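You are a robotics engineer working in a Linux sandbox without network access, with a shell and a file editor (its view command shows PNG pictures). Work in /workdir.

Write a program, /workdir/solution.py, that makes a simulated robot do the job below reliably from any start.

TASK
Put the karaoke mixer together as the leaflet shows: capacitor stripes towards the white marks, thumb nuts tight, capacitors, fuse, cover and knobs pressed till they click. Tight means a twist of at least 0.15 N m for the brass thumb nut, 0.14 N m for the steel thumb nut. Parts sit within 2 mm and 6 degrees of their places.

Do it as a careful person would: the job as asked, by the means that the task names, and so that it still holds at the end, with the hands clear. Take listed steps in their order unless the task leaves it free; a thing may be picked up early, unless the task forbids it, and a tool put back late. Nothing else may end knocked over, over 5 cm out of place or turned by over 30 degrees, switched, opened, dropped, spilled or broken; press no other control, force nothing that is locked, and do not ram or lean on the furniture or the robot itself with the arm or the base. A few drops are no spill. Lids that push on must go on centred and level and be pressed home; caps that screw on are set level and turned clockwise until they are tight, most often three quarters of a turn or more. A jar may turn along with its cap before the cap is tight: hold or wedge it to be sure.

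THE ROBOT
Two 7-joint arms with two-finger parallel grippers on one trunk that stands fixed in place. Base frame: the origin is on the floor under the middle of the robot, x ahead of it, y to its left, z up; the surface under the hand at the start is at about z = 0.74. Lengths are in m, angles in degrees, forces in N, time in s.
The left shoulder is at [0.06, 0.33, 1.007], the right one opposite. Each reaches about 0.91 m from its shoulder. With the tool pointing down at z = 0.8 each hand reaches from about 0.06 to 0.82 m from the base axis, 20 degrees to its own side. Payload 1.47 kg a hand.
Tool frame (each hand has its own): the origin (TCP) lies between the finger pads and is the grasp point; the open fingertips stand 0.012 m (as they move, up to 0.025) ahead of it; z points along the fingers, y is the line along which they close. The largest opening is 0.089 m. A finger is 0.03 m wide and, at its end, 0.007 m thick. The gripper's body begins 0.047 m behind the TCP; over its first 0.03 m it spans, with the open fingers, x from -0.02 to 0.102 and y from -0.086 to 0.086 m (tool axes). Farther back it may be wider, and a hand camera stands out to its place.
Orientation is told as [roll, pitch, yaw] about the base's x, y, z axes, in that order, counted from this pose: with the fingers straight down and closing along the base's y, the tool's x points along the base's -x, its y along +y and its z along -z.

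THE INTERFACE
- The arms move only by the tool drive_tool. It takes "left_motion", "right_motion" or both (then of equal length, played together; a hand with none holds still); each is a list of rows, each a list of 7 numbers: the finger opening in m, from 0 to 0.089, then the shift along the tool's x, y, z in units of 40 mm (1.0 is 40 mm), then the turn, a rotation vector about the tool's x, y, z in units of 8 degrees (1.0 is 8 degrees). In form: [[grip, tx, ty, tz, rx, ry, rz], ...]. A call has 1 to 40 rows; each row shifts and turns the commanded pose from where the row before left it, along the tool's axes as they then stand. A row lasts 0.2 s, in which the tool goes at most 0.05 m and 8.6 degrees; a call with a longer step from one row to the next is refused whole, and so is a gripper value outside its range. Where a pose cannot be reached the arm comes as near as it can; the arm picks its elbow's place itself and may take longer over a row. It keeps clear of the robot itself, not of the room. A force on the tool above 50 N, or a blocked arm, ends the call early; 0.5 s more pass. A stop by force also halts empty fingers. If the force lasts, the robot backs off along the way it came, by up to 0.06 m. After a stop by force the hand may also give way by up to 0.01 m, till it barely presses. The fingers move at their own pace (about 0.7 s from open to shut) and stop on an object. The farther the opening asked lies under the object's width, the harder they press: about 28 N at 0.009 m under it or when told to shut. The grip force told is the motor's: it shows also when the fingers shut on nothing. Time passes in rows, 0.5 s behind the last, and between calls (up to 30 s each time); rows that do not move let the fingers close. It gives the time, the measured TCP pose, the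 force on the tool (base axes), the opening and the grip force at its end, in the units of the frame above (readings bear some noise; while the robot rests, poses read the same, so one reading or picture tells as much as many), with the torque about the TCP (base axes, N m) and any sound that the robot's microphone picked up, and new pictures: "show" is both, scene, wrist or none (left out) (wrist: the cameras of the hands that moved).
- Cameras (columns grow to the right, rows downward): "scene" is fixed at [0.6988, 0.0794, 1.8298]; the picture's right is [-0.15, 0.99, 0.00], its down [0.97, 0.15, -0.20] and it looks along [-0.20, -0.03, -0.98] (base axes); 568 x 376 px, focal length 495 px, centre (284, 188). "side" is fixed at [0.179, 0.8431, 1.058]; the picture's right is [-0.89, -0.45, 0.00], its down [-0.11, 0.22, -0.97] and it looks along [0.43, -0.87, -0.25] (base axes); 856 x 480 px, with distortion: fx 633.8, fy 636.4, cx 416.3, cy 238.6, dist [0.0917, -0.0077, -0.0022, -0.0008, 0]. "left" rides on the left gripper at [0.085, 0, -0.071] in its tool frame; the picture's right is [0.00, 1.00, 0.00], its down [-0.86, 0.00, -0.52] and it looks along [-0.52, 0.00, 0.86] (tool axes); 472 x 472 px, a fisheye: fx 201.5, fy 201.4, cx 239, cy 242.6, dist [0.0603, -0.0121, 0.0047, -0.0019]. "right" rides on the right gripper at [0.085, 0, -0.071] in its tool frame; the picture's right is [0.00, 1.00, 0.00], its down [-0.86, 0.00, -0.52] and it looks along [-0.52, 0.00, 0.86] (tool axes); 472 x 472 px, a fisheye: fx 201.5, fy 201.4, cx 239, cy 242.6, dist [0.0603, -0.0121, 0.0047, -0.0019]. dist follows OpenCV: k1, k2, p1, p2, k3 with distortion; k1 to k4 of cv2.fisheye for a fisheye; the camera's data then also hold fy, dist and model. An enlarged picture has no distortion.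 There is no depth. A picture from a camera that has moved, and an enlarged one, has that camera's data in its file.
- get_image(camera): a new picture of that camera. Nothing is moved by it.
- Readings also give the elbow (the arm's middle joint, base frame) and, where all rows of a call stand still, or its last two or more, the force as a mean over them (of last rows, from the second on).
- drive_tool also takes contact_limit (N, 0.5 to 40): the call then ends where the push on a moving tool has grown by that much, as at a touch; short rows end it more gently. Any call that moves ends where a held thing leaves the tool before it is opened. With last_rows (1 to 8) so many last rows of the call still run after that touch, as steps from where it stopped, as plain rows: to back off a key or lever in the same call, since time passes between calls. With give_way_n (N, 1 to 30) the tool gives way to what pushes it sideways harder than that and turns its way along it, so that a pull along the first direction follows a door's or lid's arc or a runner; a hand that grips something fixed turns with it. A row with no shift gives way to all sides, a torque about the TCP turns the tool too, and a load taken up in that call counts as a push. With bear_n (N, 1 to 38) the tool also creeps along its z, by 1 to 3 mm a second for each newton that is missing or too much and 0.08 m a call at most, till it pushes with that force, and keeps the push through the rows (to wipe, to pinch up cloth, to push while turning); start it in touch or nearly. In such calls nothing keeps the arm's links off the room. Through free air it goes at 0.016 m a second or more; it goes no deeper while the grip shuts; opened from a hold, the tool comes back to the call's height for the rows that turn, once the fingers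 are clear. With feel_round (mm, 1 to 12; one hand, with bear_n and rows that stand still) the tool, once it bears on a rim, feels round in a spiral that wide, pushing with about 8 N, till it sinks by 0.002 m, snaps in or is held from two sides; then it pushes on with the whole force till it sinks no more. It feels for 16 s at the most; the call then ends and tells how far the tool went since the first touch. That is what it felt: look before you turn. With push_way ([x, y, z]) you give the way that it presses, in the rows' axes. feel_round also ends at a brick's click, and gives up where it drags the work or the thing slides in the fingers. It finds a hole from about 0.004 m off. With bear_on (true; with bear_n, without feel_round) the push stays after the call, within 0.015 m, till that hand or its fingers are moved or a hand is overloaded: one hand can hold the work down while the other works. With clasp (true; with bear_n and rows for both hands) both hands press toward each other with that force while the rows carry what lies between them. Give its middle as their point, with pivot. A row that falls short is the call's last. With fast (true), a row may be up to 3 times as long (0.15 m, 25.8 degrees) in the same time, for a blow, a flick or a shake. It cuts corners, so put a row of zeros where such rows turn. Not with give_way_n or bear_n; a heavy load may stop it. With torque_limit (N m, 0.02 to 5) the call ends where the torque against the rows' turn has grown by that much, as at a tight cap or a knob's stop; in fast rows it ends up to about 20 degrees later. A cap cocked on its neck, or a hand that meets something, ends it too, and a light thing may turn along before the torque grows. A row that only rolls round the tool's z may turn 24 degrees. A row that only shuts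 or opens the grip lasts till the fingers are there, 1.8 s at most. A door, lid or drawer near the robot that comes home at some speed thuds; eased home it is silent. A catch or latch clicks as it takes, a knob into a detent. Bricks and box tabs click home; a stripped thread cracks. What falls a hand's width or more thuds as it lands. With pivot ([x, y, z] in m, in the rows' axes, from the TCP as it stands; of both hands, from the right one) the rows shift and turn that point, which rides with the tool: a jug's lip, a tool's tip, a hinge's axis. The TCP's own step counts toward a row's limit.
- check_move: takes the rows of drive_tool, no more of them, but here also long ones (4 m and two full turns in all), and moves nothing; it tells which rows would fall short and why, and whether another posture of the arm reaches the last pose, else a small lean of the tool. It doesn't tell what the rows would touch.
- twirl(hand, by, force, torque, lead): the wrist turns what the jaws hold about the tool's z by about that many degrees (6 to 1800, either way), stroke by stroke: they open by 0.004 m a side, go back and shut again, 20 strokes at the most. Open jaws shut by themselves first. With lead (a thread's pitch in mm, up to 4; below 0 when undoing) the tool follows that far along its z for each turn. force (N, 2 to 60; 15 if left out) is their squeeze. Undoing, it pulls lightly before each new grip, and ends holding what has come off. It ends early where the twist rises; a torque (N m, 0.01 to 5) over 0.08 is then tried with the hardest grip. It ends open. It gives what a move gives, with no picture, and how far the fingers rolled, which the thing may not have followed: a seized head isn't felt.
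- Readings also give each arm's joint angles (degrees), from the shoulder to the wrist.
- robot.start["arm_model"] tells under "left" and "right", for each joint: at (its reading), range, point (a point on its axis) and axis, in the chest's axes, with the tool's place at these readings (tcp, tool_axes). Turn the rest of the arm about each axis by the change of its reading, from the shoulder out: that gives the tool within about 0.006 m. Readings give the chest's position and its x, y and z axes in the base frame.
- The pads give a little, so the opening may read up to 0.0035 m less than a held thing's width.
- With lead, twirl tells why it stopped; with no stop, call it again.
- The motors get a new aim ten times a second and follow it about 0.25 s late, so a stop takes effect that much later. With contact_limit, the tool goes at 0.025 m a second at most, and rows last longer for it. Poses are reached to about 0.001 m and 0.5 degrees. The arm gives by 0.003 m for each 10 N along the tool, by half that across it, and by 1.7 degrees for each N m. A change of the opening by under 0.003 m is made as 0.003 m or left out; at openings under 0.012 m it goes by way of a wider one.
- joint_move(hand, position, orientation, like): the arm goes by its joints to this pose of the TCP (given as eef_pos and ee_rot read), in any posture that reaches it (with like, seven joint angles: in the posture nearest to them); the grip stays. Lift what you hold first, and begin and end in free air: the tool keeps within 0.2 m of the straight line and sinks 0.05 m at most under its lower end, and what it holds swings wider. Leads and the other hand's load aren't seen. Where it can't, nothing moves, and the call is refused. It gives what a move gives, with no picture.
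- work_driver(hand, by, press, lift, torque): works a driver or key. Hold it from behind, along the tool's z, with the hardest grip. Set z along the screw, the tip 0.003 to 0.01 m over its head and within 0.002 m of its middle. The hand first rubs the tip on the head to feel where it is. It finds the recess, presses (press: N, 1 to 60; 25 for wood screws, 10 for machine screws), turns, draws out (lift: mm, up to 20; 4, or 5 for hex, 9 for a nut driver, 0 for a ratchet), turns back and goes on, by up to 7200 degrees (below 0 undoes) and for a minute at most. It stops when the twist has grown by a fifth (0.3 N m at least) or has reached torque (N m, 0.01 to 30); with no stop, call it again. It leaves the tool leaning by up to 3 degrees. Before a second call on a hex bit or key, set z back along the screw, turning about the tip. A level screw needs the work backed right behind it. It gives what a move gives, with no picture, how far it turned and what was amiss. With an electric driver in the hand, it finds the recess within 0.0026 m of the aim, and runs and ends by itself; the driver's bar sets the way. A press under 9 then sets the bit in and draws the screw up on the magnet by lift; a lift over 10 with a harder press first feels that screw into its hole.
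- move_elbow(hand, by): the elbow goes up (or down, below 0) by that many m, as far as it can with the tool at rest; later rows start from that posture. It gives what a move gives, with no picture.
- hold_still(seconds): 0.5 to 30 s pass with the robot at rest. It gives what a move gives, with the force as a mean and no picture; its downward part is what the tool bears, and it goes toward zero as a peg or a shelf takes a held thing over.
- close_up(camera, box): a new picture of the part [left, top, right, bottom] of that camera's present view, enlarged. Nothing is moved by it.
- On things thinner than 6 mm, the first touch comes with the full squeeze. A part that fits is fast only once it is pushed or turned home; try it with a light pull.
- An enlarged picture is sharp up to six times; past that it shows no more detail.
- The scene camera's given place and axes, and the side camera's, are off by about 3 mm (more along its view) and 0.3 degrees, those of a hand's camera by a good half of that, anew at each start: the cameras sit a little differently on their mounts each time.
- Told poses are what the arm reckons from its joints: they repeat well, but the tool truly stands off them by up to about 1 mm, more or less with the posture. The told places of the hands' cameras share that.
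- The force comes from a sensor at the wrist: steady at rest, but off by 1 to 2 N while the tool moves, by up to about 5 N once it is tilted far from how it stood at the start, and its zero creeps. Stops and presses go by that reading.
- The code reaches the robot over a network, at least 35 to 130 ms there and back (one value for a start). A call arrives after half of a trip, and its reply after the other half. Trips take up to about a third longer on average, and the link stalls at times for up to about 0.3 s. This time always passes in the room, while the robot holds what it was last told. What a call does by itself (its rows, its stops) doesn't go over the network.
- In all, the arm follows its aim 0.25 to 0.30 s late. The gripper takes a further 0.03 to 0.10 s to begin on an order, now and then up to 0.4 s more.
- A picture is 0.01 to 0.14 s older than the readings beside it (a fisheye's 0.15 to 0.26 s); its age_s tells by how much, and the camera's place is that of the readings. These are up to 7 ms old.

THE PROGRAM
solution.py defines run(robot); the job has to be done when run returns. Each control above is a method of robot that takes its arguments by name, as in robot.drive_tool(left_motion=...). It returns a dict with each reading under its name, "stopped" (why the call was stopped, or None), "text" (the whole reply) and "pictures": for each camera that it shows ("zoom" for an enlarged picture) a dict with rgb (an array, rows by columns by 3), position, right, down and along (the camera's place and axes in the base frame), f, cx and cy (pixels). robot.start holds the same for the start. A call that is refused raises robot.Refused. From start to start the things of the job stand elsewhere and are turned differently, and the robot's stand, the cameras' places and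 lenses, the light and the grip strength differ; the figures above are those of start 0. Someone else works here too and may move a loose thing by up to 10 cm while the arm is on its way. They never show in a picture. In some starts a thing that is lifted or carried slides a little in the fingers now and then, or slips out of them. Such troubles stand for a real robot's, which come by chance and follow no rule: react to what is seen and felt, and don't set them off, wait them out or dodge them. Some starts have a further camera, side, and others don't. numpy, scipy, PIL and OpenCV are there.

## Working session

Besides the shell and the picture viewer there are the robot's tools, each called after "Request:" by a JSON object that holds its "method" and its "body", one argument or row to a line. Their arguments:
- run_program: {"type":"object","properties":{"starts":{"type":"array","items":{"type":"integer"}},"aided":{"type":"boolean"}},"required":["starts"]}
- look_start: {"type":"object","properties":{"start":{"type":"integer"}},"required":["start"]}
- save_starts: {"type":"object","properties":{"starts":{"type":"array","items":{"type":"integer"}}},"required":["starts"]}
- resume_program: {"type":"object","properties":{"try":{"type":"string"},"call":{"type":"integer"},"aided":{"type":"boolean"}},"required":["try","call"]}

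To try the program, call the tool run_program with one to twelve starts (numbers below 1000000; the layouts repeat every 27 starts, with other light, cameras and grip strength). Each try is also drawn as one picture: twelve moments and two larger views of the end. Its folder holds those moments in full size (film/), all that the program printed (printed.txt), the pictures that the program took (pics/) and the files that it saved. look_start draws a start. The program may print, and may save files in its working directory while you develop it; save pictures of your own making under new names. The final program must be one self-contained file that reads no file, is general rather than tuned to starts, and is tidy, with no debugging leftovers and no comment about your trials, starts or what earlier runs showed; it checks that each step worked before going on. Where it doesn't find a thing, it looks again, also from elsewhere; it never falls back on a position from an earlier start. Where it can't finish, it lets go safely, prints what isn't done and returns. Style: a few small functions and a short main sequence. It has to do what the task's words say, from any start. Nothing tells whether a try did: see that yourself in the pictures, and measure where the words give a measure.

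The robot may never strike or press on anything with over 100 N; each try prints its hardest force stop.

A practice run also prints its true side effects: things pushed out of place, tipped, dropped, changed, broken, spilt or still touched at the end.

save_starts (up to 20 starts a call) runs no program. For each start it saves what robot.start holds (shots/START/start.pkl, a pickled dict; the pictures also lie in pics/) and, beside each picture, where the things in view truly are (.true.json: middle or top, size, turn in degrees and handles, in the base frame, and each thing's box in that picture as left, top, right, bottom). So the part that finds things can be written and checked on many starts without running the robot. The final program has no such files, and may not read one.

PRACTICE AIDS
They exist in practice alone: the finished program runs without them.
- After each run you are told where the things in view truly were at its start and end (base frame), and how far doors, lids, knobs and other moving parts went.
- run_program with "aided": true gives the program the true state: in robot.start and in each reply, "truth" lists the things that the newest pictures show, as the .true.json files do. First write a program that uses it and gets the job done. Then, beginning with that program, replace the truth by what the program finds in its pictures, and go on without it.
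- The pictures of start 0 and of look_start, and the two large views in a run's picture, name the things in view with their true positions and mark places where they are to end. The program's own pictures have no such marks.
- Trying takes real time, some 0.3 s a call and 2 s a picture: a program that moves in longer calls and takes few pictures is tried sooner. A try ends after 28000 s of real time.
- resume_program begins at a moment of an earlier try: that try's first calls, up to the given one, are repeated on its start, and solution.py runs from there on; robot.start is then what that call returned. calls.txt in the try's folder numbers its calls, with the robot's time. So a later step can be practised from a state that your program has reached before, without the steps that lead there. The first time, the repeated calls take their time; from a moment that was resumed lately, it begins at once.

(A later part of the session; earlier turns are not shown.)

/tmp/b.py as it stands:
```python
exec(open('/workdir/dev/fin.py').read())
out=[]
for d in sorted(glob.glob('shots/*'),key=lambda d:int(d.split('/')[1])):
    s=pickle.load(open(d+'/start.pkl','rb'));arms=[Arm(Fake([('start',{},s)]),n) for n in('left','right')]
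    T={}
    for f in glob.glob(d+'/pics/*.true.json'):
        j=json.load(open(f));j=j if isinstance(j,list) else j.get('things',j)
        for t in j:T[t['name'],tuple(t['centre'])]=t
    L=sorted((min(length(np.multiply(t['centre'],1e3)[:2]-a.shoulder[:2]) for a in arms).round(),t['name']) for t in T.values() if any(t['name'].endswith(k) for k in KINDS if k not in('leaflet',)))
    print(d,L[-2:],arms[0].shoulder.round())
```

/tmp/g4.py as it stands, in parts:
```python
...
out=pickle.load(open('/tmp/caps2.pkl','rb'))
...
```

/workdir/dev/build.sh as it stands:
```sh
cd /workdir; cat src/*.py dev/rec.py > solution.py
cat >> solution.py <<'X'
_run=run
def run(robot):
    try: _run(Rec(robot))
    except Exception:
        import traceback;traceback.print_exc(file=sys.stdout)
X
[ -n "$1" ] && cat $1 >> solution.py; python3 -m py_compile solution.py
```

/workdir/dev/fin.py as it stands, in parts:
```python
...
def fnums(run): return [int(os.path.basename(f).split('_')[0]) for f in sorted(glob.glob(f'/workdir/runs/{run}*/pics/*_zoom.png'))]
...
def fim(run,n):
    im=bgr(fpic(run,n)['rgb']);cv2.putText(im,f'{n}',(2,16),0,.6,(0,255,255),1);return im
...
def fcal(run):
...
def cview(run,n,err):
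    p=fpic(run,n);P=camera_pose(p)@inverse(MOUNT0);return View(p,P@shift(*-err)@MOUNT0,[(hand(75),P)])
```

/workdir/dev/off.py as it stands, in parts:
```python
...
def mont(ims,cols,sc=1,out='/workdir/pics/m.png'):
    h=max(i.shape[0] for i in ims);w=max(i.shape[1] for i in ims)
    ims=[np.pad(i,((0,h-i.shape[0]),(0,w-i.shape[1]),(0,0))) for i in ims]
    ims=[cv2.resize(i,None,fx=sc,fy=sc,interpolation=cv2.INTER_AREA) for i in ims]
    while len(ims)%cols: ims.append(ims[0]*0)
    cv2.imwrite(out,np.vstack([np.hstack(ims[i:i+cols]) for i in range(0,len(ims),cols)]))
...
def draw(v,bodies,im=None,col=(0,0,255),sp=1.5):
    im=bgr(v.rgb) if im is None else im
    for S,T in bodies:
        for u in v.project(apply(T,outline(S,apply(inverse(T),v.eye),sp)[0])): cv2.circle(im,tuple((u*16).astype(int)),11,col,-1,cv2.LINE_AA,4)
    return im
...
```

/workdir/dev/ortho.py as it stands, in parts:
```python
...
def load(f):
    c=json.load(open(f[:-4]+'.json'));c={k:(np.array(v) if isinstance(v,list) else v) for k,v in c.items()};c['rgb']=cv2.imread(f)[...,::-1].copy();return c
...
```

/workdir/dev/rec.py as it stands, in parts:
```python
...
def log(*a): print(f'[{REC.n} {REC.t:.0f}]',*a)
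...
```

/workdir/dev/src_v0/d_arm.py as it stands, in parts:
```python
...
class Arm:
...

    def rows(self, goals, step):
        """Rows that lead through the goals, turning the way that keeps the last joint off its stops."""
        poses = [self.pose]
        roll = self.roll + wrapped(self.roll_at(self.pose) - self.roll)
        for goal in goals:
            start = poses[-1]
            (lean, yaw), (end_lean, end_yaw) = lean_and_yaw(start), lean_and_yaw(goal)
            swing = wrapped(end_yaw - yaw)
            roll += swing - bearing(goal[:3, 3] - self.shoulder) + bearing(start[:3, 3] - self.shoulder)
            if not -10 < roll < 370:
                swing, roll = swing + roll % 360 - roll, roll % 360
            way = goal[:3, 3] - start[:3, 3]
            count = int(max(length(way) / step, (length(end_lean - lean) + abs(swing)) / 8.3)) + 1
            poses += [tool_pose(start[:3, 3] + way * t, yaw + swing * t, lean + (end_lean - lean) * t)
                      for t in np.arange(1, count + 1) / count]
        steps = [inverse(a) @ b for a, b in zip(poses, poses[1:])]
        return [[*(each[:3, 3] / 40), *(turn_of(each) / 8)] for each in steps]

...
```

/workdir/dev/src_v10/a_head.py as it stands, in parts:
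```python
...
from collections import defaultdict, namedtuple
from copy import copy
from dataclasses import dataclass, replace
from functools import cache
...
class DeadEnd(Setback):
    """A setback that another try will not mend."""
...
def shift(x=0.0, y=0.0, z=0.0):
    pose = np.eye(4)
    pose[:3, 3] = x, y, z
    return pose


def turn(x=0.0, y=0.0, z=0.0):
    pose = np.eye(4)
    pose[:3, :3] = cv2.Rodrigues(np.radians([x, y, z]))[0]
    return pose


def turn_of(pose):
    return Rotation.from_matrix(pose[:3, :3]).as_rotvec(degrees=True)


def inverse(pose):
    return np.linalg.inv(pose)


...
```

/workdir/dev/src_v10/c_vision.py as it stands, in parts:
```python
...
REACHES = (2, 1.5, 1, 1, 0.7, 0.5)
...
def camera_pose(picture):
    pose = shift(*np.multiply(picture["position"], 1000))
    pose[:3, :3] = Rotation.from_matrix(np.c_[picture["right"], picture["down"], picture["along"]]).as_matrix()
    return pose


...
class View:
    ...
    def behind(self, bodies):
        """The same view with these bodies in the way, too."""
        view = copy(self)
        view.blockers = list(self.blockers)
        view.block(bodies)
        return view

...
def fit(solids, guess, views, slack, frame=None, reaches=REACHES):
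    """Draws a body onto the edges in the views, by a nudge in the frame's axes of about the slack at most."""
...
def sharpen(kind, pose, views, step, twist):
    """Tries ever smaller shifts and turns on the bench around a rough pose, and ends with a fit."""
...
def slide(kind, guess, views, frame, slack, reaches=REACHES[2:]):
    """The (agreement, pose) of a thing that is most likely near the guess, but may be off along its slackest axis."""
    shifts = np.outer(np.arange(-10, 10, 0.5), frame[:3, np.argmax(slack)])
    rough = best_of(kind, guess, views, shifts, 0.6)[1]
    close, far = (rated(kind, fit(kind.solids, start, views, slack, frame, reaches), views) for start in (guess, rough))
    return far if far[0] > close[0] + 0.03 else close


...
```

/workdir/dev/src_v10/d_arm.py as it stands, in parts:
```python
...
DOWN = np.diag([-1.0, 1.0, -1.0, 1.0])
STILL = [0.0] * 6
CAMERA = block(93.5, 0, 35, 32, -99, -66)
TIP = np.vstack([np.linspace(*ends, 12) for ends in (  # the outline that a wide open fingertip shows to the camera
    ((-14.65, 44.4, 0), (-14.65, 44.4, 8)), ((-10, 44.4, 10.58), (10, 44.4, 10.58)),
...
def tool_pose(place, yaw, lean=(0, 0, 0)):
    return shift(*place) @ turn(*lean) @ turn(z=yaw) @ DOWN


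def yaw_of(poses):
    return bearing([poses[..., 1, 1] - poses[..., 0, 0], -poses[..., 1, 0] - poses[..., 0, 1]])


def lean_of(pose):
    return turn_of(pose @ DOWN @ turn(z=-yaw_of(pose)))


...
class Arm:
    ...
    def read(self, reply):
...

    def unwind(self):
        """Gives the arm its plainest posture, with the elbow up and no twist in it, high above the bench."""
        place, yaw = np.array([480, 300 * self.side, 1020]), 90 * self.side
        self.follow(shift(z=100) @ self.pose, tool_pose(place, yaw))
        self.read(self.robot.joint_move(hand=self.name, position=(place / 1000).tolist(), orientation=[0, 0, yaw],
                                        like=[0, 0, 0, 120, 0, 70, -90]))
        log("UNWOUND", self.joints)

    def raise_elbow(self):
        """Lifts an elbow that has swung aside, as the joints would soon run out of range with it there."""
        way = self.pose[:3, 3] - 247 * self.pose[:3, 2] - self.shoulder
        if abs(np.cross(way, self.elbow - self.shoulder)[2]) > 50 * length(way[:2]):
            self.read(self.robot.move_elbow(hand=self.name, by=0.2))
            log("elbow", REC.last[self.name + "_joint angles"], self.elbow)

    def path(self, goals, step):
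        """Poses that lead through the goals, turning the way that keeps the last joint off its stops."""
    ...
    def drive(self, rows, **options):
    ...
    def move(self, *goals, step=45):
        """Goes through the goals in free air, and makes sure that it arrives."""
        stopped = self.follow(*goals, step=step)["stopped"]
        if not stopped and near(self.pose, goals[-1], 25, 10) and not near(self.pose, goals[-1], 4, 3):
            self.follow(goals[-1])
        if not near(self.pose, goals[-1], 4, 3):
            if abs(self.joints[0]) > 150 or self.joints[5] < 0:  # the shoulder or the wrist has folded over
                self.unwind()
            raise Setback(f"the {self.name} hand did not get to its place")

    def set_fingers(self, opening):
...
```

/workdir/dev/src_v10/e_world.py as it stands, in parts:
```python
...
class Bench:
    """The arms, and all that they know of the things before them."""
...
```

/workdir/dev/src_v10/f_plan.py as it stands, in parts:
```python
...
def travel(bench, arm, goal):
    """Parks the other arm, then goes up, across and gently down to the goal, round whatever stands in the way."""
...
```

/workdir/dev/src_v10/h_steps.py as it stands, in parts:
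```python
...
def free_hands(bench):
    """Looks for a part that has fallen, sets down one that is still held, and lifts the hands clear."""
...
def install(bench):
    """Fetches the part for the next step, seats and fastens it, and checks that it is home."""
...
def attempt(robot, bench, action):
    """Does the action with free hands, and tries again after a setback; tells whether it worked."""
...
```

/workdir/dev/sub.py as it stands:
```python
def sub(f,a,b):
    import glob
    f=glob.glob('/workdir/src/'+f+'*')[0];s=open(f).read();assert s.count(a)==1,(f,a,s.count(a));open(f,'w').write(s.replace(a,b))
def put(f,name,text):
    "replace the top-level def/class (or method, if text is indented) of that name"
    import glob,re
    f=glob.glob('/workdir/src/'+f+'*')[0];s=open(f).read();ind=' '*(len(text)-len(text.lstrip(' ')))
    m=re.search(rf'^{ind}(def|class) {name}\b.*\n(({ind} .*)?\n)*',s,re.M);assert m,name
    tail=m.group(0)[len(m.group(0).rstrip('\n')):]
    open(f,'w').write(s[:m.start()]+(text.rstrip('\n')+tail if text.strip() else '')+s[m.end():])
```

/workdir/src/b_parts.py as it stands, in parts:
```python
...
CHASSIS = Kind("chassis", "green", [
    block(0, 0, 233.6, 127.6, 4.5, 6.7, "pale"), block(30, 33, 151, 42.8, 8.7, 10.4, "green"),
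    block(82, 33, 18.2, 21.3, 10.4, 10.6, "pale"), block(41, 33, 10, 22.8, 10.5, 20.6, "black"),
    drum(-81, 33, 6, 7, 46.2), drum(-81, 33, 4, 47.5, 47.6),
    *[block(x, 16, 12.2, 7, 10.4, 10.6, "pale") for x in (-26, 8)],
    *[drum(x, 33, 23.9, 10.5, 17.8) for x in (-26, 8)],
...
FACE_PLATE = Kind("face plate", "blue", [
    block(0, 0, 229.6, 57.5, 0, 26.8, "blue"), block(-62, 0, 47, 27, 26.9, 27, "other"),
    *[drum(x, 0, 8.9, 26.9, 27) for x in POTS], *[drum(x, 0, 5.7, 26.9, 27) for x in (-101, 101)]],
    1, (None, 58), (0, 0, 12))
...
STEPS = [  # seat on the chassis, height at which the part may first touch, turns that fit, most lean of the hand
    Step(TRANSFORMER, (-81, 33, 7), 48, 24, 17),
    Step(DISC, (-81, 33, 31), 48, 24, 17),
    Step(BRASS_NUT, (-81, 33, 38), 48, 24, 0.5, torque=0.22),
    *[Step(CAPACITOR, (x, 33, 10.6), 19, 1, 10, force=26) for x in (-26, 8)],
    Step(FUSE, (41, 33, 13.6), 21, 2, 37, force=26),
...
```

```bash
cd /workdir && cat > /tmp/a.py <<'E'
exec(open('/workdir/dev/fin.py').read())
def calls(run,a,b):
    L=[l.split() for l in open(f'runs/{run}/calls.txt')];t=0;out=[]
    for l in L:
        if a<=int(l[0])<=b: out.append(f"{l[0]}{l[3][0].upper() if l[3]!='move_elbow' else 'E'}{float(l[1])-t:.1f}"+''.join(l[4:5]))
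        t=float(l[1])
    print(run,' '.join(out))
def poses(run,a,b):
    last=None
    for n in fnums(run):
        if a<=n<=b:
            P=camera_pose(json.load(open(f'runs/{run}/pics/{n:03d}_zoom.json')))@inverse(MOUNT0)
            s=f"{P[:3,3].round().astype(int).tolist()} y{yaw_of(P):.0f} l{lean_of(P)[:2].round().astype(int).tolist()}"
            if s!=last:print(n,s,end=' | ')
            last=s
    print()
E
cp /tmp/a.py /tmp/cp.py; cat >> /tmp/a.py <<'E'
calls('041_start292',235,310);poses('041_start292',250,600)
poses('041_start299',290,520)
N=fnums('041_start299');N=[n for n in N if n>=300]
mont([fim('041_start299',n) for n in N[:35]]+[fim('041_start290',n) for n in fnums('041_start290')[-12:-3]],9,.56)
E
python3 /tmp/a.py; grep -c joint runs/041*/calls.txt | grep -v ":0"; cat runs/041_start292/pics/$(ls runs/041_start292/pics | grep json | tail -1) | head -c 400
```

```text
041_start292 235D1.4 236E1.0 237D1.9 238H1.0 239C0.1 240D1.6 241D1.7 242D1.0 243H1.1 244C0.0 245D1.7 246E1.1 247D2.5 248D1.1 249D3.7 250D3.3 251D1.0 252D1.4 253E2.0 254D1.0 255H1.1 256C0.0 257D1.5 258D1.8 259D1.0 260H1.1 261C0.0 262D1.7 263E1.0 264D2.7 265D1.2 266D3.6 267D3.4 268D1.0 269D1.4 270E1.2 271D1.1 272H1.1 273C0.0 274D1.6 275D1.7 276D1.0 277H1.1 278C0.0 279D1.6 280E1.1 281D3.1 282D2.1 283D3.6 284D3.4 285D1.0 286D1.4 287E2.0 288D1.1 289H1.0 290C0.1 291D1.5 292D1.8 293D1.0 294H1.1 295C0.0 296D1.7 297D2.3 298D1.2 299D3.8 300D3.4 301D1.0 302D1.4 303E1.1 304D1.0 305H1.1 306C0.1 307D1.5 308D1.7 309D1.4 310H1.1
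255 [716, -14, 835] y90 l[26, 0] | 259 [847, -348, 836] y-166 l[9, -39] | 272 [593, -315, 836] y180 l[0, -15] | 277 [592, -316, 783] y180 l[0, -15] | 291 [592, -315, 835] y180 l[0, -15] | 296 [592, -314, 782] y180 l[0, -15] | 309 [592, -315, 836] y180 l[0, -15] | 315 [593, -315, 783] y180 l[0, -15] | 328 [592, -315, 835] y180 l[0, -15] | 333 [593, -316, 783] y180 l[0, -15] | 346 [593, -316, 835] y-180 l[0, -15] | 351 [593, -314, 783] y179 l[0, -15] | 365 [592, -316, 835] y180 l[0, -15] | 370 [593, -314, 783] y180 l[0, -15] | 383 [592, -316, 836] y180 l[0, -15] | 389 [593, -316, 783] y179 l[0, -15] | 402 [593, -314, 835] y180 l[0, -15] | 407 [593, -316, 783] y180 l[0, -15] | 421 [592, -315, 835] y180 l[0, -15] | 426 [591, -316, 783] y180 l[0, -15] | 439 [592, -316, 835] y180 l[0, -15] | 444 [593, -315, 782] y180 l[0, -15] | 458 [592, -315, 835] y180 l[0, -15] | 463 [592, -315, 783] y-180 l[0, -15] | 476 [592, -315, 834] y-180 l[0, -15] | 482 [592, -314, 783] y-180 l[0, -15] | 
290 [643, -407, 828] y95 l[0, 0] | 295 [644, -407, 772] y94 l[0, 0] | 300 [635, -560, 1060] y-90 l[15, 0] | 303 [635, -299, 1060] y-90 l[15, 0] | 307 [435, -449, 1062] y-90 l[15, 0] | 310 [639, -352, 828] y-64 l[0, 0] | 316 [640, -352, 773] y-64 l[0, 0] | 321 [611, 26, 803] y85 l[0, 0] | 330 [590, -209, 829] y180 l[0, 0] | 336 [588, -208, 772] y-180 l[0, 0] | 340 [612, 26, 803] y85 l[0, 0] | 348 [612, 25, 833] y85 l[0, 0] | 353 [759, 121, 828] y90 l[-4, -12] | 360 [758, 123, 771] y89 l[-4, -12] | 365 [516, -36, 822] y85 l[-5, -11] | 387 [660, 245, 829] y180 l[0, 0] | 393 [660, 244, 774] y-180 l[0, 0] | 398 [516, -36, 828] y86 l[0, 0] | 421 [695, 246, 828] y180 l[0, 0] | 427 [695, 246, 773] y180 l[0, 0] | 432 [517, -38, 826] y86 l[0, 0] | 454 [695, 245, 827] y180 l[0, 0] | 460 [694, 246, 774] y-180 l[0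, 0] | 466 [517, -36, 828] y85 l[0, 0] | 488 [694, 246, 827] y-180 l[0, 0] | 500 [627, 280, 828] y30 l[0, 0] | 507 [621, 277, 774] y30 l[0, 0] | 512 [516, -36, 828] y-95 l[-1, -1] | 
runs/041_start292/calls.txt:1
runs/041_start295/calls.txt:1
{"position": [0.6556, -0.3141, 0.8733], "right": [0.006, -1.0, -0.0014], "down": [-0.9619, -0.0061, 0.2734], "along": [-0.2734, -0.0002, -0.962], "f": 722.7, "cx": 233.6, "cy": 27.6, "age_s": 0.213}
```

View /workdir/pics/m.png

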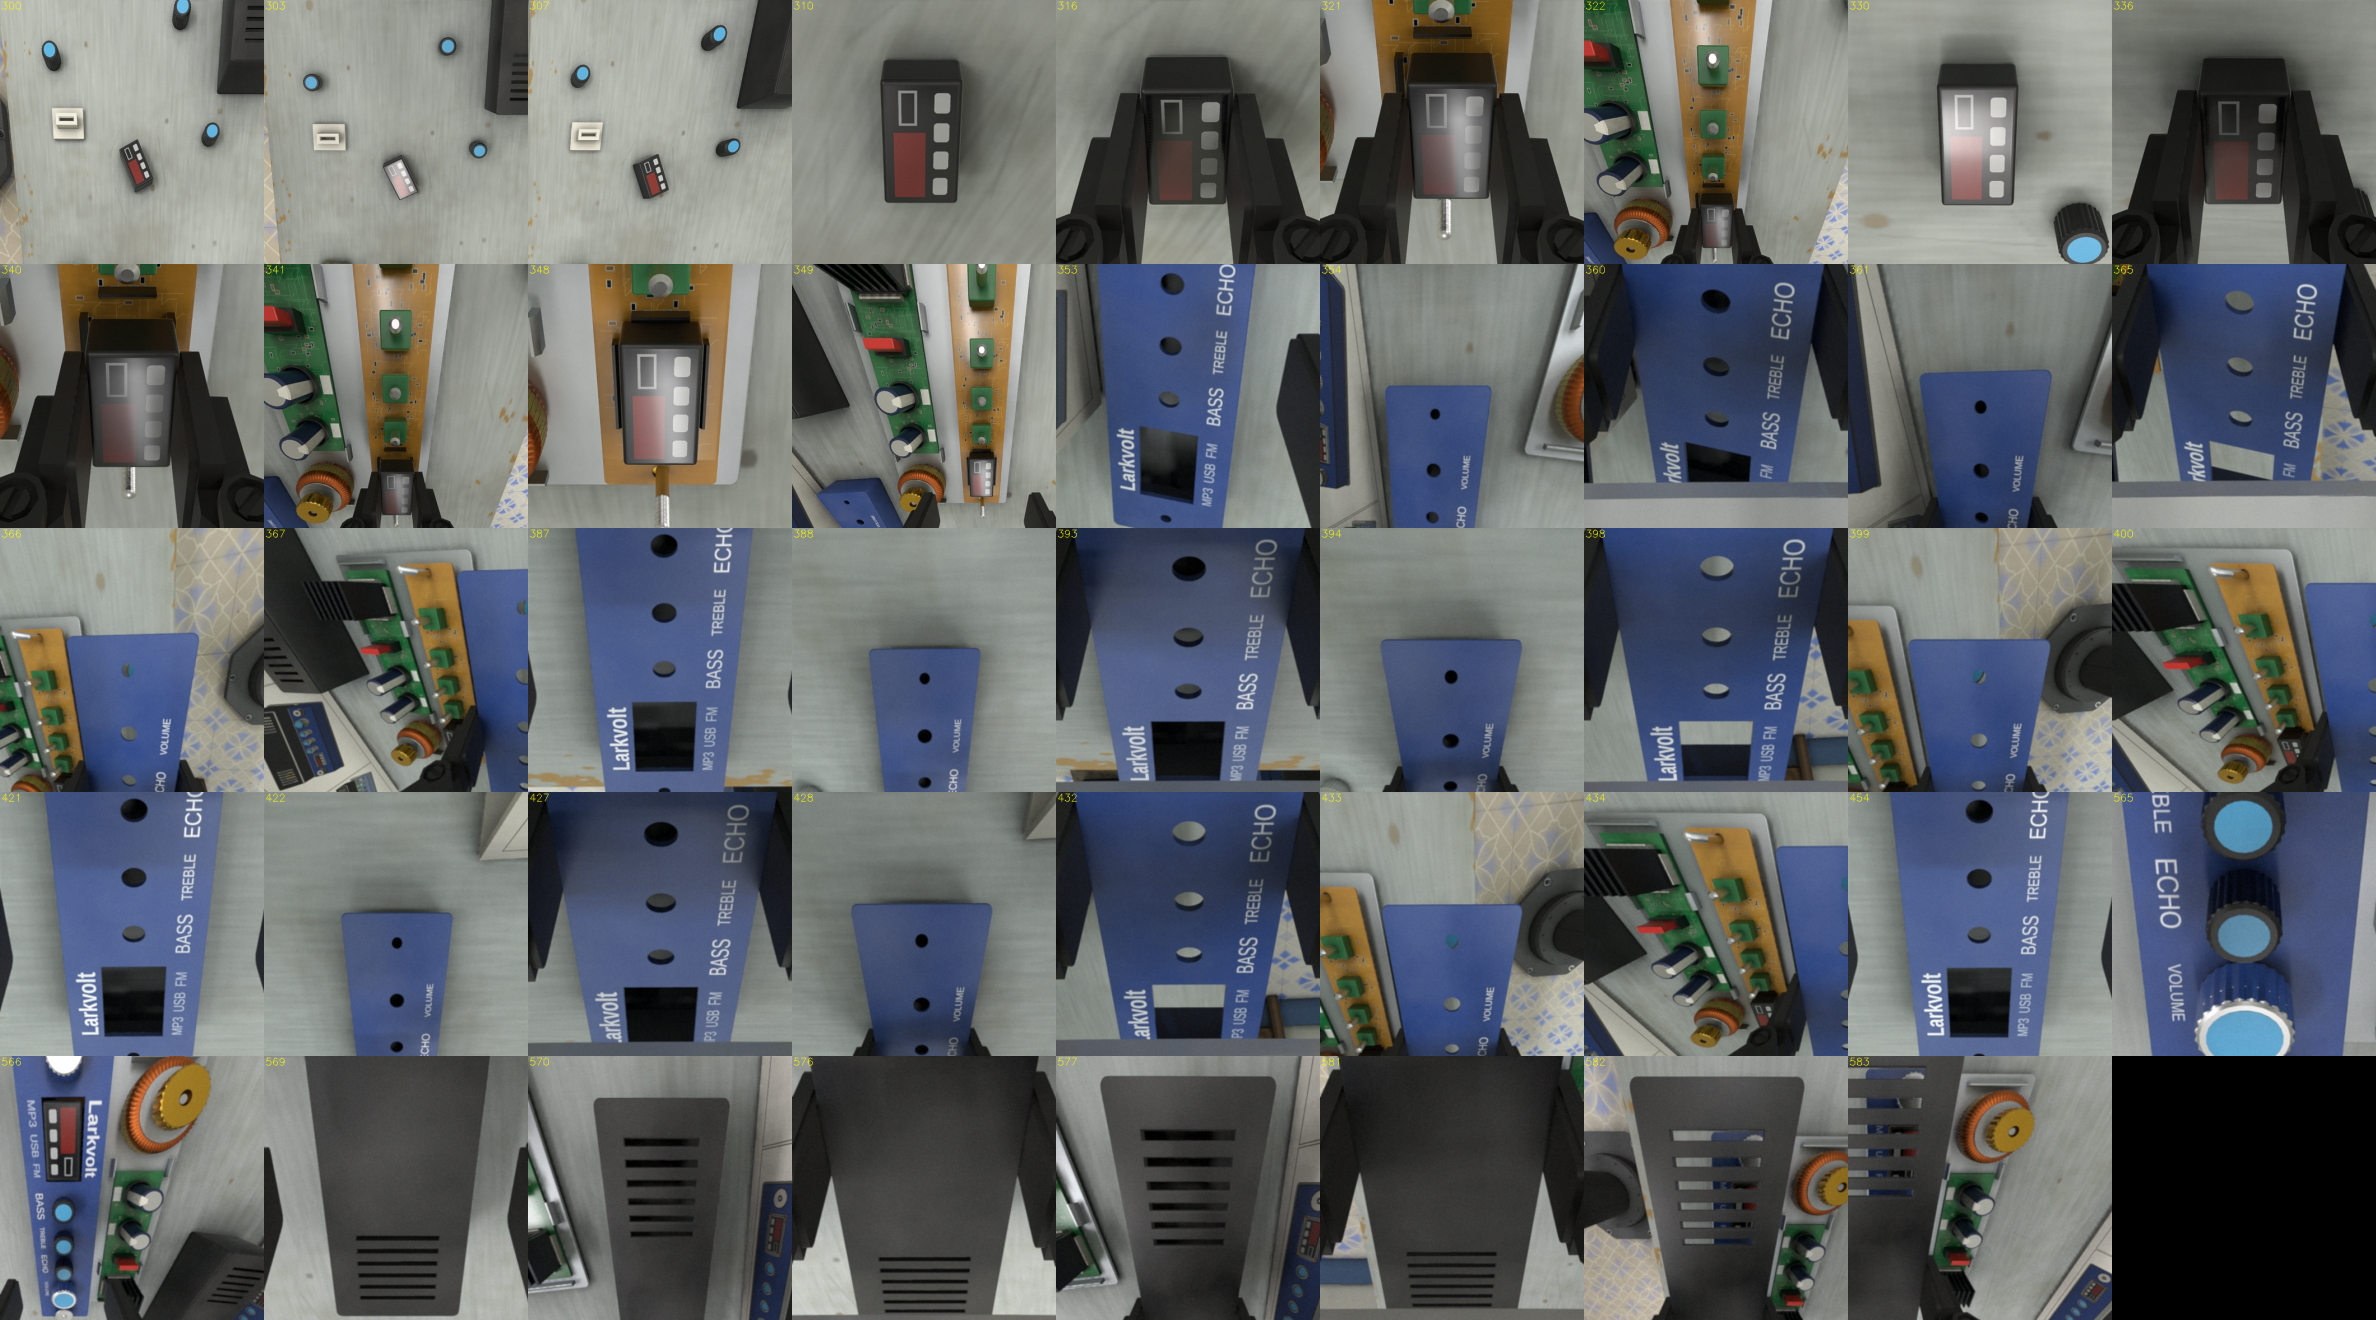

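```bash
cd /workdir && cp /tmp/cp.py /tmp/a.py; cat >> /tmp/a.py <<'E'
run='041_start299'
calls(run,318,400);calls(run,440,480)
calls('041_start298',255,290)
print(fcal(run),fcal('041_start298'))
E
python3 /tmp/a.py; grep -B3 -A2 joint runs/041_start292/calls.txt runs/041_start295/calls.txt | cut -d/ -f3 | tr '\n' ' '; grep calib runs/037_start272/log.txt; grep -A14 "===== face plate" runs/037_start272/log.txt | cut -c1-110
```

```text
041_start299 318C0.1 319C0.1 320D1.7 321D1.9 322D1.2 323H1.0 324C0.1 325C0.1 326D1.9 327D4.3 328H1.0 329C0.1 330C0.1 331C0.1 332D5.1 333D3.1 334D2.6 335D1.4 336D1.2 337D2.6 338D1.3 339D1.1 340D17.2 341D1.4 342D1.3 343D1.5 344D4.7 345D3.2 346D1.0 347D1.6 348D1.5 349H1.1 350C0.1 351C0.1 352D1.9 353D1.4 354D1.2 355H1.0 356C0.1 357C0.1 358D1.9 359D4.5 360H1.1 361C0.1 362C0.0 363C0.1 364D5.2 365D3.0 366D2.6 367D1.4 368D1.2 369D2.6 370D1.4 371D1.2 372D17.2 373D1.4 374D1.2 375D1.5 376D4.2 377D3.4 378D1.0 379D1.4 380D1.3 381H1.1 382C0.0 383C0.1 384D2.0 385D1.5 386D1.0 387H1.1 388C0.1 389C0.1 390D1.8 391D4.9 392H1.1 393C0.1 394C0.1 395C0.0 396D5.2 397D2.8 398D2.6 399D1.4 400D1.2
041_start299 440D4.3 441D3.6 442D1.0 443D1.6 444D5.2 445H1.1 446C0.0 447C0.2 448D5.8 449D1.5 450D0.9 451D1.8 452D2.7 453D3.4 454D1.0 455D1.6 456D5.6 457H1.2 458C0.1 459C0.1 460D1.9 461D1.4 462D1.0 463H1.1 464C0.1 465C0.1 466D1.9 467D7.8 468H1.0 469C0.1 470C0.1 471C0.1 472D5.1 473D1.7 474D2.6 475D1.4 476D1.2 477D2.6 478D1.4 479D1.2 480D17.2
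041_start298 255D1.4 256D1.5 257H1.1 258C0.0 259C0.1 260C0.0 261E1.5 262D2.6 263H1.0 264C0.1 265D1.7 266D1.3 267D1.0 268H1.1 269C0.0 270D1.7 271D4.9 272H1.0 273C0.1 274C0.0 275D1.6 276D1.4 277D0.9 278D1.4 279D1.0 280H1.1 281C0.0 282C0.1 283D3.7 284D3.6 285H1.1 286C0.0 287C0.1 288D1.6 289D1.8 290D1.0
[array([0.  , 1.45, 0.75]), array([ 2.2,  0.9, -1.3])] [array([-1.45,  0.75, -1.6 ]), array([ 1.6 , -0.25, -2.5 ])]
calls.txt-439 839.9 s move_elbow calls.txt-440 842.6 s drive_tool calls.txt-441 843.4 s drive_tool calls.txt:442 847.4 s joint_move calls.txt-443 848.5 s drive_tool calls.txt-444 850.9 s drive_tool -- calls.txt-150 350.3 s move_elbow calls.txt-151 352.0 s drive_tool calls.txt-152 353.0 s drive_tool calls.txt:153 357.1 s joint_move calls.txt-154 359.6 s drive_tool calls.txt-155 360.6 s move_elbow [7 4] calibrated left [-0.4 -0.5  0.1] [4.14, 6.67, 6.41, 6.98]
[15 9] calibrated right [ 0.9  1.2 -2.2] [5.3, 4.6, 5.39, 3.78]
[351 670] ===== face plate 
[351 670] plan left 13.4 direct yaw 90 85 lean [ -4.1 -12. ] 70
[353 678]    > move_elbow left hand out of reach, approached as far as the arm can: row 1
[353 678] elbow [-158.7, 26.1, 147.1, 140.9, -15.5, 62.4, -136.1] [ -13.1  389.  1289.9]
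[357 683] inspect face plate 0.94 [ 0.1 -0.  -0. ] 0.3
[357 683] plan left 12.5 direct yaw 90 85 lean [ -4. -12.] 70
[359 687] at pick [-0.1  0.1  0.4]
[360 688] gripped 60.4 58
[363 689] at grip 0 [-0.1  1.7 -0.2] [-3.6  0.  -0.3] 0.88 60.4
[365 692]    > move_elbow left hand out of reach, approached as far as the arm can: row 1
[365 692] elbow [-156.0, -51.6, 168.1, 67.0, 12.5, 49.9, -80.0] [ 302.9  234.  1148.9]
[370 697] in hand 0 [-0.  -0.   0.1] [ 0.1 -0.1 -0. ] 0.8 60.4
[370 697] mixer 0.6 [-0.1  0.2  0. ] 0.2
[372 706] lowered [-0.3  0.1 -0.4]
[372 706] SUNK 0 [-0.3  0.1 -0.4]
```

```bash
cd /workdir && cat > /tmp/s.py <<'E'
exec(open('dev/sub.py').read())
put('d','unwind','''    def unwind(self):
        """Gives the arm its plainest posture, with the elbow up and no twist in it, high above the bench."""
        self.drive(self.rows([shift(z=100) @ self.pose, tool_pose((480, 300 * self.side, 1020), 90 * self.side)], 45))
        for (x, z), yaw in product(((0.48, 1.02), (0.6, 1.14), (0.42, 1.14)), (90, 180, -90)):
            log("try unwind", x, z, yaw, self.joints)
            with suppress(self.robot.Refused):
                return self.read(self.robot.joint_move(hand=self.name, position=[x, 0.3 * self.side, z],
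                                                       orientation=[0, 0, yaw * self.side], like=PLAIN_POSTURE))
''')
put('d','follow','''    def rows(self, goals, step):
        poses = self.path(goals, step)
        steps = [inverse(a) @ b for a, b in zip(poses, poses[1:])]
        return [[*(each[:3, 3] / 40), *(turn_of(each) / 8)] for each in steps] + [STILL]

    def follow(self, *goals, step=45, **options):
        self.aim = goals[-1]
        return self.drive(self.rows(goals, step), **options)
''')
sub('d','STILL = [0.0] * 6\n','STILL = [0.0] * 6\nPLAIN_POSTURE = [0, 0, 0, 120, 0, 70, 0]\n')
sub('d','''                self.unwind()
''','''                self.unwind()
                log("UNWOUND", self.joints)
''')
sub('a','from copy import copy\n','from contextlib import suppress\nfrom copy import copy\n')
E
python3 /tmp/s.py; cat > /tmp/x.py <<'E'
import os
_S=int(os.getcwd()[-3:]);_sink=sink
def sink(arm,step,goal):
    log('goal',goal[:3,3],(goal@arm.load.pose)[:3,3],turn_of(goal@arm.load.pose))
    try:_sink(arm,step,goal)
    finally:
        r=arm.robot.get_image(camera='scene')
        for t in r.get('truth') or []:
            if any(k in t['name'] for k in('plate','radio','board','chassis')): log('TRUE',t['name'],t['centre'],t.get('yaw'),{k:v for k,v in t.items() if k in('tilt','size')})
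        if step.kind is FACE_PLATE: arm.robot.get_image(camera=arm.name);raise DeadEnd('stop')
def flips(robot,b):
    for a in b.arms: travel(b,a,a.home)
    a=b.arms[_S%2];s=a.side
    for like in ([0,0,0,120,170,-70,90],[0,0,0,120,-170,-70,90],[30,0,-10,120,150,-70,90],[-30,0,10,120,-150,-70,90],[170,0,-170,120,0,70,-90],[-170,0,170,120,0,70,-90],[170,0,-170,120,170,-70,90],[-170,0,170,120,-170,-70,90]):
        for x,z,y in product((.48,.6),(1.02,1.14),(.3,.2,.4)):
            with suppress(robot.Refused):
                a.read(robot.joint_move(hand=a.name,position=[x,y*s,z],orientation=[0,0,90*s],like=like));break
        log('FLIPPED',like,a.joints)
        with suppress(Setback):
            a.follow(tool_pose((560,300*s,950),180,(0,-15,0)));a.raise_elbow();a.follow(tool_pose((620,100*s,950),180,(0,-15,0)))
        a.unwind();log('UNWOUND',a.joints)
def _run(robot):
    b=Bench(robot)
    if _S>300: return flips(robot,b)
    attempt(robot,b,calibrate);attempt(robot,b,prepare)
    first=STEPS[7:10] if _S==299 else STEPS[6:7];b.todo=first+[s for s in STEPS if not any(s is f for f in first)]
    for _ in first:
        for _ in range(3):
            try: free_hands(b);install(b);break
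            except DeadEnd: return
            except Setback as e:
                log('SETBACK',e)
                for a in b.arms:a.shunned.append(a.aim)
E
sh dev/build.sh /tmp/x.py
cp /tmp/cp.py /tmp/b.py; cat >> /tmp/b.py <<'E'
run='041_start299';err=fcal(run)[0];ims=[]
K=replace(CHASSIS,solids=CHASSIS.solids+[x._replace(middle=tuple(np.add(x.middle,st.seat))) for st in STEPS[:9] for x in st.kind.solids])
for n in (365,398,432,512):
    vs=[cview(run,n+i,err) for i in range(3)];P=vs[0].pose@inverse(shift(*-err)@MOUNT0)
    M=shift(638,-40,740)@turn(z=-95);pl=shift(-90,0,46)@M@shift(0,-33,7)
    s,pl=slide(FACE_PLATE,pl,vs[:2],pl,(3,3,3.5,3,3,1),(4,3,3,*REACHES))
    ws=[v.behind([(FACE_PLATE.solids,pl)]) for v in vs];q,M=sharpen(replace(K,mark=None),M,ws,5,5);M2=fit(K.solids,M,ws,(3,3,2,.01,.01,2))
    print(n,round(s,2),pl[:3,3],turn_of(pl@turn(z=95)),round(q,2),M[:3,3],M2[:3,3],turn_of(M2)[2])
    if n in(398,512): ims+=[draw(v,[(FACE_PLATE.solids,pl)],draw(v,[(K.solids,M2)],col=(0,255,0))) for v in vs]
mont(ims,3,1)
E
(python3 /tmp/b.py > /tmp/b.out 2>&1 &)
```

```text
(no output)
```

Request:
{"method": "run_program", "body": {
  "starts": [292,299,319,346],
  "aided": true
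}}

```text
start 292: the program ran to its end; ended at 116 s after 78 calls; force stops 0; side effects: none; picture: runs/042_start292/film.png
truly, at the start (base frame, m): mixer chassis middle [0.683, 0.048, 0.764], turned -90.0 degrees; ring transformer middle [0.872, 0.344, 0.752], turned 147.0 degrees; clamp disc middle [0.566, 0.125, 0.743], turned 16.0 degrees; black heat sink middle [0.854, -0.345, 0.758], turned 104.0 degrees; brown tone board middle [0.621, 0.294, 0.754], turned -90.0 degrees; radio module middle [0.716, -0.188, 0.748], turned 7.0 degrees; blue face plate middle [0.81, 0.145, 0.753], turned -91.0 degrees; brass thumb nut middle [0.677, 0.468, 0.745], turned 136.0 degrees; blue capacitor middle [0.661, -0.23, 0.756], turned 115.0 degrees; blue capacitor middle [0.586, -0.313, 0.756], turned 90.0 degrees; red fuse middle [0.566, 0.061, 0.743], turned -80.0 degrees; steel thumb nut middle [0.766, 0.36, 0.745], turned -57.0 degrees; steel thumb nut middle [0.555, 0.338, 0.745], turned 154.0 degrees; black knob middle [0.573, -0.045, 0.748], turned -62.0 degrees; black knob middle [0.75, -0.108, 0.748], turned -180.0 degrees; black knob middle [0.763, -0.355, 0.748], turned 40.0 degrees
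truly, at the end (base frame, m): mixer chassis middle [0.683, 0.048, 0.764], turned -90.0 degrees; ring transformer middle [0.872, 0.344, 0.752], turned 147.0 degrees; clamp disc middle [0.566, 0.125, 0.743], turned 16.0 degrees; black heat sink middle [0.717, -0.033, 0.769], turned 90.0 degrees; brown tone board middle [0.621, 0.294, 0.754], turned -90.0 degrees; radio module middle [0.716, -0.188, 0.748], turned 7.0 degrees; blue face plate middle [0.81, 0.145, 0.753], turned -91.0 degrees; brass thumb nut middle [0.677, 0.468, 0.745], turned 136.0 degrees; blue capacitor middle [0.661, -0.23, 0.756], turned 115.0 degrees; blue capacitor middle [0.586, -0.313, 0.756], turned 90.0 degrees; red fuse middle [0.566, 0.061, 0.743], turned -80.0 degrees; steel thumb nut middle [0.766, 0.36, 0.745], turned -57.0 degrees; steel thumb nut middle [0.555, 0.338, 0.745], turned 154.0 degrees; black knob middle [0.573, -0.045, 0.748], turned -62.0 degrees; black knob middle [0.75, -0.108, 0.748], turned -180.0 degrees; black knob middle [0.763, -0.355, 0.748], turned 40.0 degrees

start 299: the program ran to its end; ended at 179 s after 119 calls; force stops 0; side effects: ma face is still touched; picture: runs/042_start299/film.png
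truly, at the start (base frame, m): mixer chassis middle [0.638, -0.04, 0.764], turned -95.0 degrees; ring transformer middle [0.658, 0.179, 0.752], turned 118.0 degrees; clamp disc middle [0.728, 0.399, 0.743], turned -149.0 degrees; black heat sink middle [0.778, -0.363, 0.758], turned -36.0 degrees; brown tone board middle [0.561, 0.237, 0.754], turned 83.0 degrees; radio module middle [0.642, -0.406, 0.748], turned 95.0 degrees; blue face plate middle [0.76, 0.12, 0.753], turned -90.0 degrees; brass thumb nut middle [0.713, 0.271, 0.745], turned -7.0 degrees; blue capacitor middle [0.537, -0.408, 0.756], turned 148.0 degrees; blue capacitor middle [0.623, -0.204, 0.756], turned -84.0 degrees; red fuse middle [0.595, -0.244, 0.743], turned 126.0 degrees; steel thumb nut middle [0.64, 0.341, 0.745], turned -24.0 degrees; steel thumb nut middle [0.874, 0.247, 0.745], turned 100.0 degrees; black knob middle [0.686, -0.21, 0.748], turned 121.0 degrees; black knob middle [0.725, -0.318, 0.748], turned -169.0 degrees; black knob middle [0.546, -0.246, 0.748], turned 32.0 degrees
truly, at the end (base frame, m): mixer chassis middle [0.638, -0.04, 0.764], turned -95.0 degrees; ring transformer middle [0.658, 0.179, 0.752], turned 118.0 degrees; clamp disc middle [0.728, 0.399, 0.743], turned -149.0 degrees; black heat sink middle [0.778, -0.363, 0.758], turned -36.0 degrees; brown tone board middle [0.606, -0.036, 0.771], turned -95.0 degrees; radio module middle [0.612, 0.026, 0.766], turned -95.0 degrees; blue face plate middle [0.606, -0.036, 0.761], turned -95.0 degrees; brass thumb nut middle [0.713, 0.271, 0.745], turned -7.0 degrees; blue capacitor middle [0.537, -0.408, 0.756], turned 148.0 degrees; blue capacitor middle [0.623, -0.204, 0.756], turned -84.0 degrees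; red fuse middle [0.595, -0.244, 0.743], turned 126.0 degrees; steel thumb nut middle [0.64, 0.341, 0.745], turned -24.0 degrees; steel thumb nut middle [0.874, 0.247, 0.745], turned 100.0 degrees; black knob middle [0.686, -0.21, 0.748], turned 121.0 degrees; black knob middle [0.725, -0.318, 0.748], turned -169.0 degrees; black knob middle [0.546, -0.246, 0.748], turned 32.0 degrees

start 319: the program ran to its end; ended at 168 s after 49 calls; force stops 0; side effects: none; picture: runs/042_start319/film.png
truly, at the start (base frame, m): mixer chassis middle [0.683, 0.048, 0.764], turned -90.0 degrees; ring transformer middle [0.872, 0.343, 0.752], turned 147.0 degrees; clamp disc middle [0.566, 0.125, 0.743], turned 16.0 degrees; black heat sink middle [0.854, -0.346, 0.758], turned 104.0 degrees; brown tone board middle [0.621, 0.294, 0.754], turned -90.0 degrees; radio module middle [0.716, -0.188, 0.748], turned 7.0 degrees; blue face plate middle [0.81, 0.145, 0.753], turned -91.0 degrees; brass thumb nut middle [0.678, 0.468, 0.745], turned 136.0 degrees; blue capacitor middle [0.661, -0.23, 0.756], turned 115.0 degrees; blue capacitor middle [0.586, -0.313, 0.756], turned 90.0 degrees; red fuse middle [0.566, 0.061, 0.743], turned -80.0 degrees; steel thumb nut middle [0.767, 0.36, 0.745], turned -57.0 degrees; steel thumb nut middle [0.555, 0.338, 0.745], turned 154.0 degrees; black knob middle [0.573, -0.045, 0.748], turned -62.0 degrees; black knob middle [0.75, -0.108, 0.748], turned -180.0 degrees; black knob middle [0.763, -0.355, 0.748], turned 40.0 degrees
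truly, at the end (base frame, m): mixer chassis middle [0.683, 0.048, 0.764], turned -90.0 degrees; ring transformer middle [0.872, 0.343, 0.752], turned 147.0 degrees; clamp disc middle [0.566, 0.125, 0.743], turned 16.0 degrees; black heat sink middle [0.854, -0.346, 0.758], turned 104.0 degrees; brown tone board middle [0.621, 0.294, 0.754], turned -90.0 degrees; radio module middle [0.716, -0.188, 0.748], turned 7.0 degrees; blue face plate middle [0.81, 0.145, 0.753], turned -91.0 degrees; brass thumb nut middle [0.678, 0.468, 0.745], turned 136.0 degrees; blue capacitor middle [0.661, -0.23, 0.756], turned 115.0 degrees; blue capacitor middle [0.586, -0.313, 0.756], turned 90.0 degrees; red fuse middle [0.566, 0.061, 0.743], turned -80.0 degrees; steel thumb nut middle [0.767, 0.36, 0.745], turned -57.0 degrees; steel thumb nut middle [0.555, 0.338, 0.745], turned 154.0 degrees; black knob middle [0.573, -0.045, 0.748], turned -62.0 degrees; black knob middle [0.75, -0.108, 0.748], turned -180.0 degrees; black knob middle [0.763, -0.355, 0.748], turned 40.0 degrees

start 346: the program ran to its end; ended at 166 s after 49 calls; force stops 0; side effects: none; picture: runs/042_start346/film.png
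truly, at the start (base frame, m): mixer chassis middle [0.683, 0.048, 0.764], turned -90.0 degrees; ring transformer middle [0.872, 0.344, 0.752], turned 147.0 degrees; clamp disc middle [0.566, 0.125, 0.743], turned 16.0 degrees; black heat sink middle [0.854, -0.345, 0.758], turned 104.0 degrees; brown tone board middle [0.621, 0.294, 0.754], turned -90.0 degrees; radio module middle [0.716, -0.188, 0.748], turned 7.0 degrees; blue face plate middle [0.81, 0.145, 0.753], turned -91.0 degrees; brass thumb nut middle [0.677, 0.468, 0.745], turned 136.0 degrees; blue capacitor middle [0.661, -0.23, 0.756], turned 115.0 degrees; blue capacitor middle [0.586, -0.313, 0.756], turned 90.0 degrees; red fuse middle [0.566, 0.061, 0.743], turned -80.0 degrees; steel thumb nut middle [0.766, 0.36, 0.745], turned -57.0 degrees; steel thumb nut middle [0.555, 0.338, 0.745], turned 154.0 degrees; black knob middle [0.573, -0.045, 0.748], turned -62.0 degrees; black knob middle [0.75, -0.108, 0.748], turned -180.0 degrees; black knob middle [0.763, -0.355, 0.748], turned 40.0 degrees
truly, at the end (base frame, m): mixer chassis middle [0.683, 0.048, 0.764], turned -90.0 degrees; ring transformer middle [0.872, 0.344, 0.752], turned 147.0 degrees; clamp disc middle [0.566, 0.125, 0.743], turned 16.0 degrees; black heat sink middle [0.854, -0.345, 0.758], turned 104.0 degrees; brown tone board middle [0.621, 0.294, 0.754], turned -90.0 degrees; radio module middle [0.716, -0.188, 0.748], turned 7.0 degrees; blue face plate middle [0.81, 0.145, 0.753], turned -91.0 degrees; brass thumb nut middle [0.677, 0.468, 0.745], turned 136.0 degrees; blue capacitor middle [0.661, -0.23, 0.756], turned 115.0 degrees; blue capacitor middle [0.586, -0.313, 0.756], turned 90.0 degrees; red fuse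 middle [0.566, 0.061, 0.743], turned -80.0 degrees; steel thumb nut middle [0.766, 0.36, 0.745], turned -57.0 degrees; steel thumb nut middle [0.555, 0.338, 0.745], turned 154.0 degrees; black knob middle [0.573, -0.045, 0.748], turned -62.0 degrees; black knob middle [0.75, -0.108, 0.748], turned -180.0 degrees; black knob middle [0.763, -0.355, 0.748], turned 40.0 degrees
```

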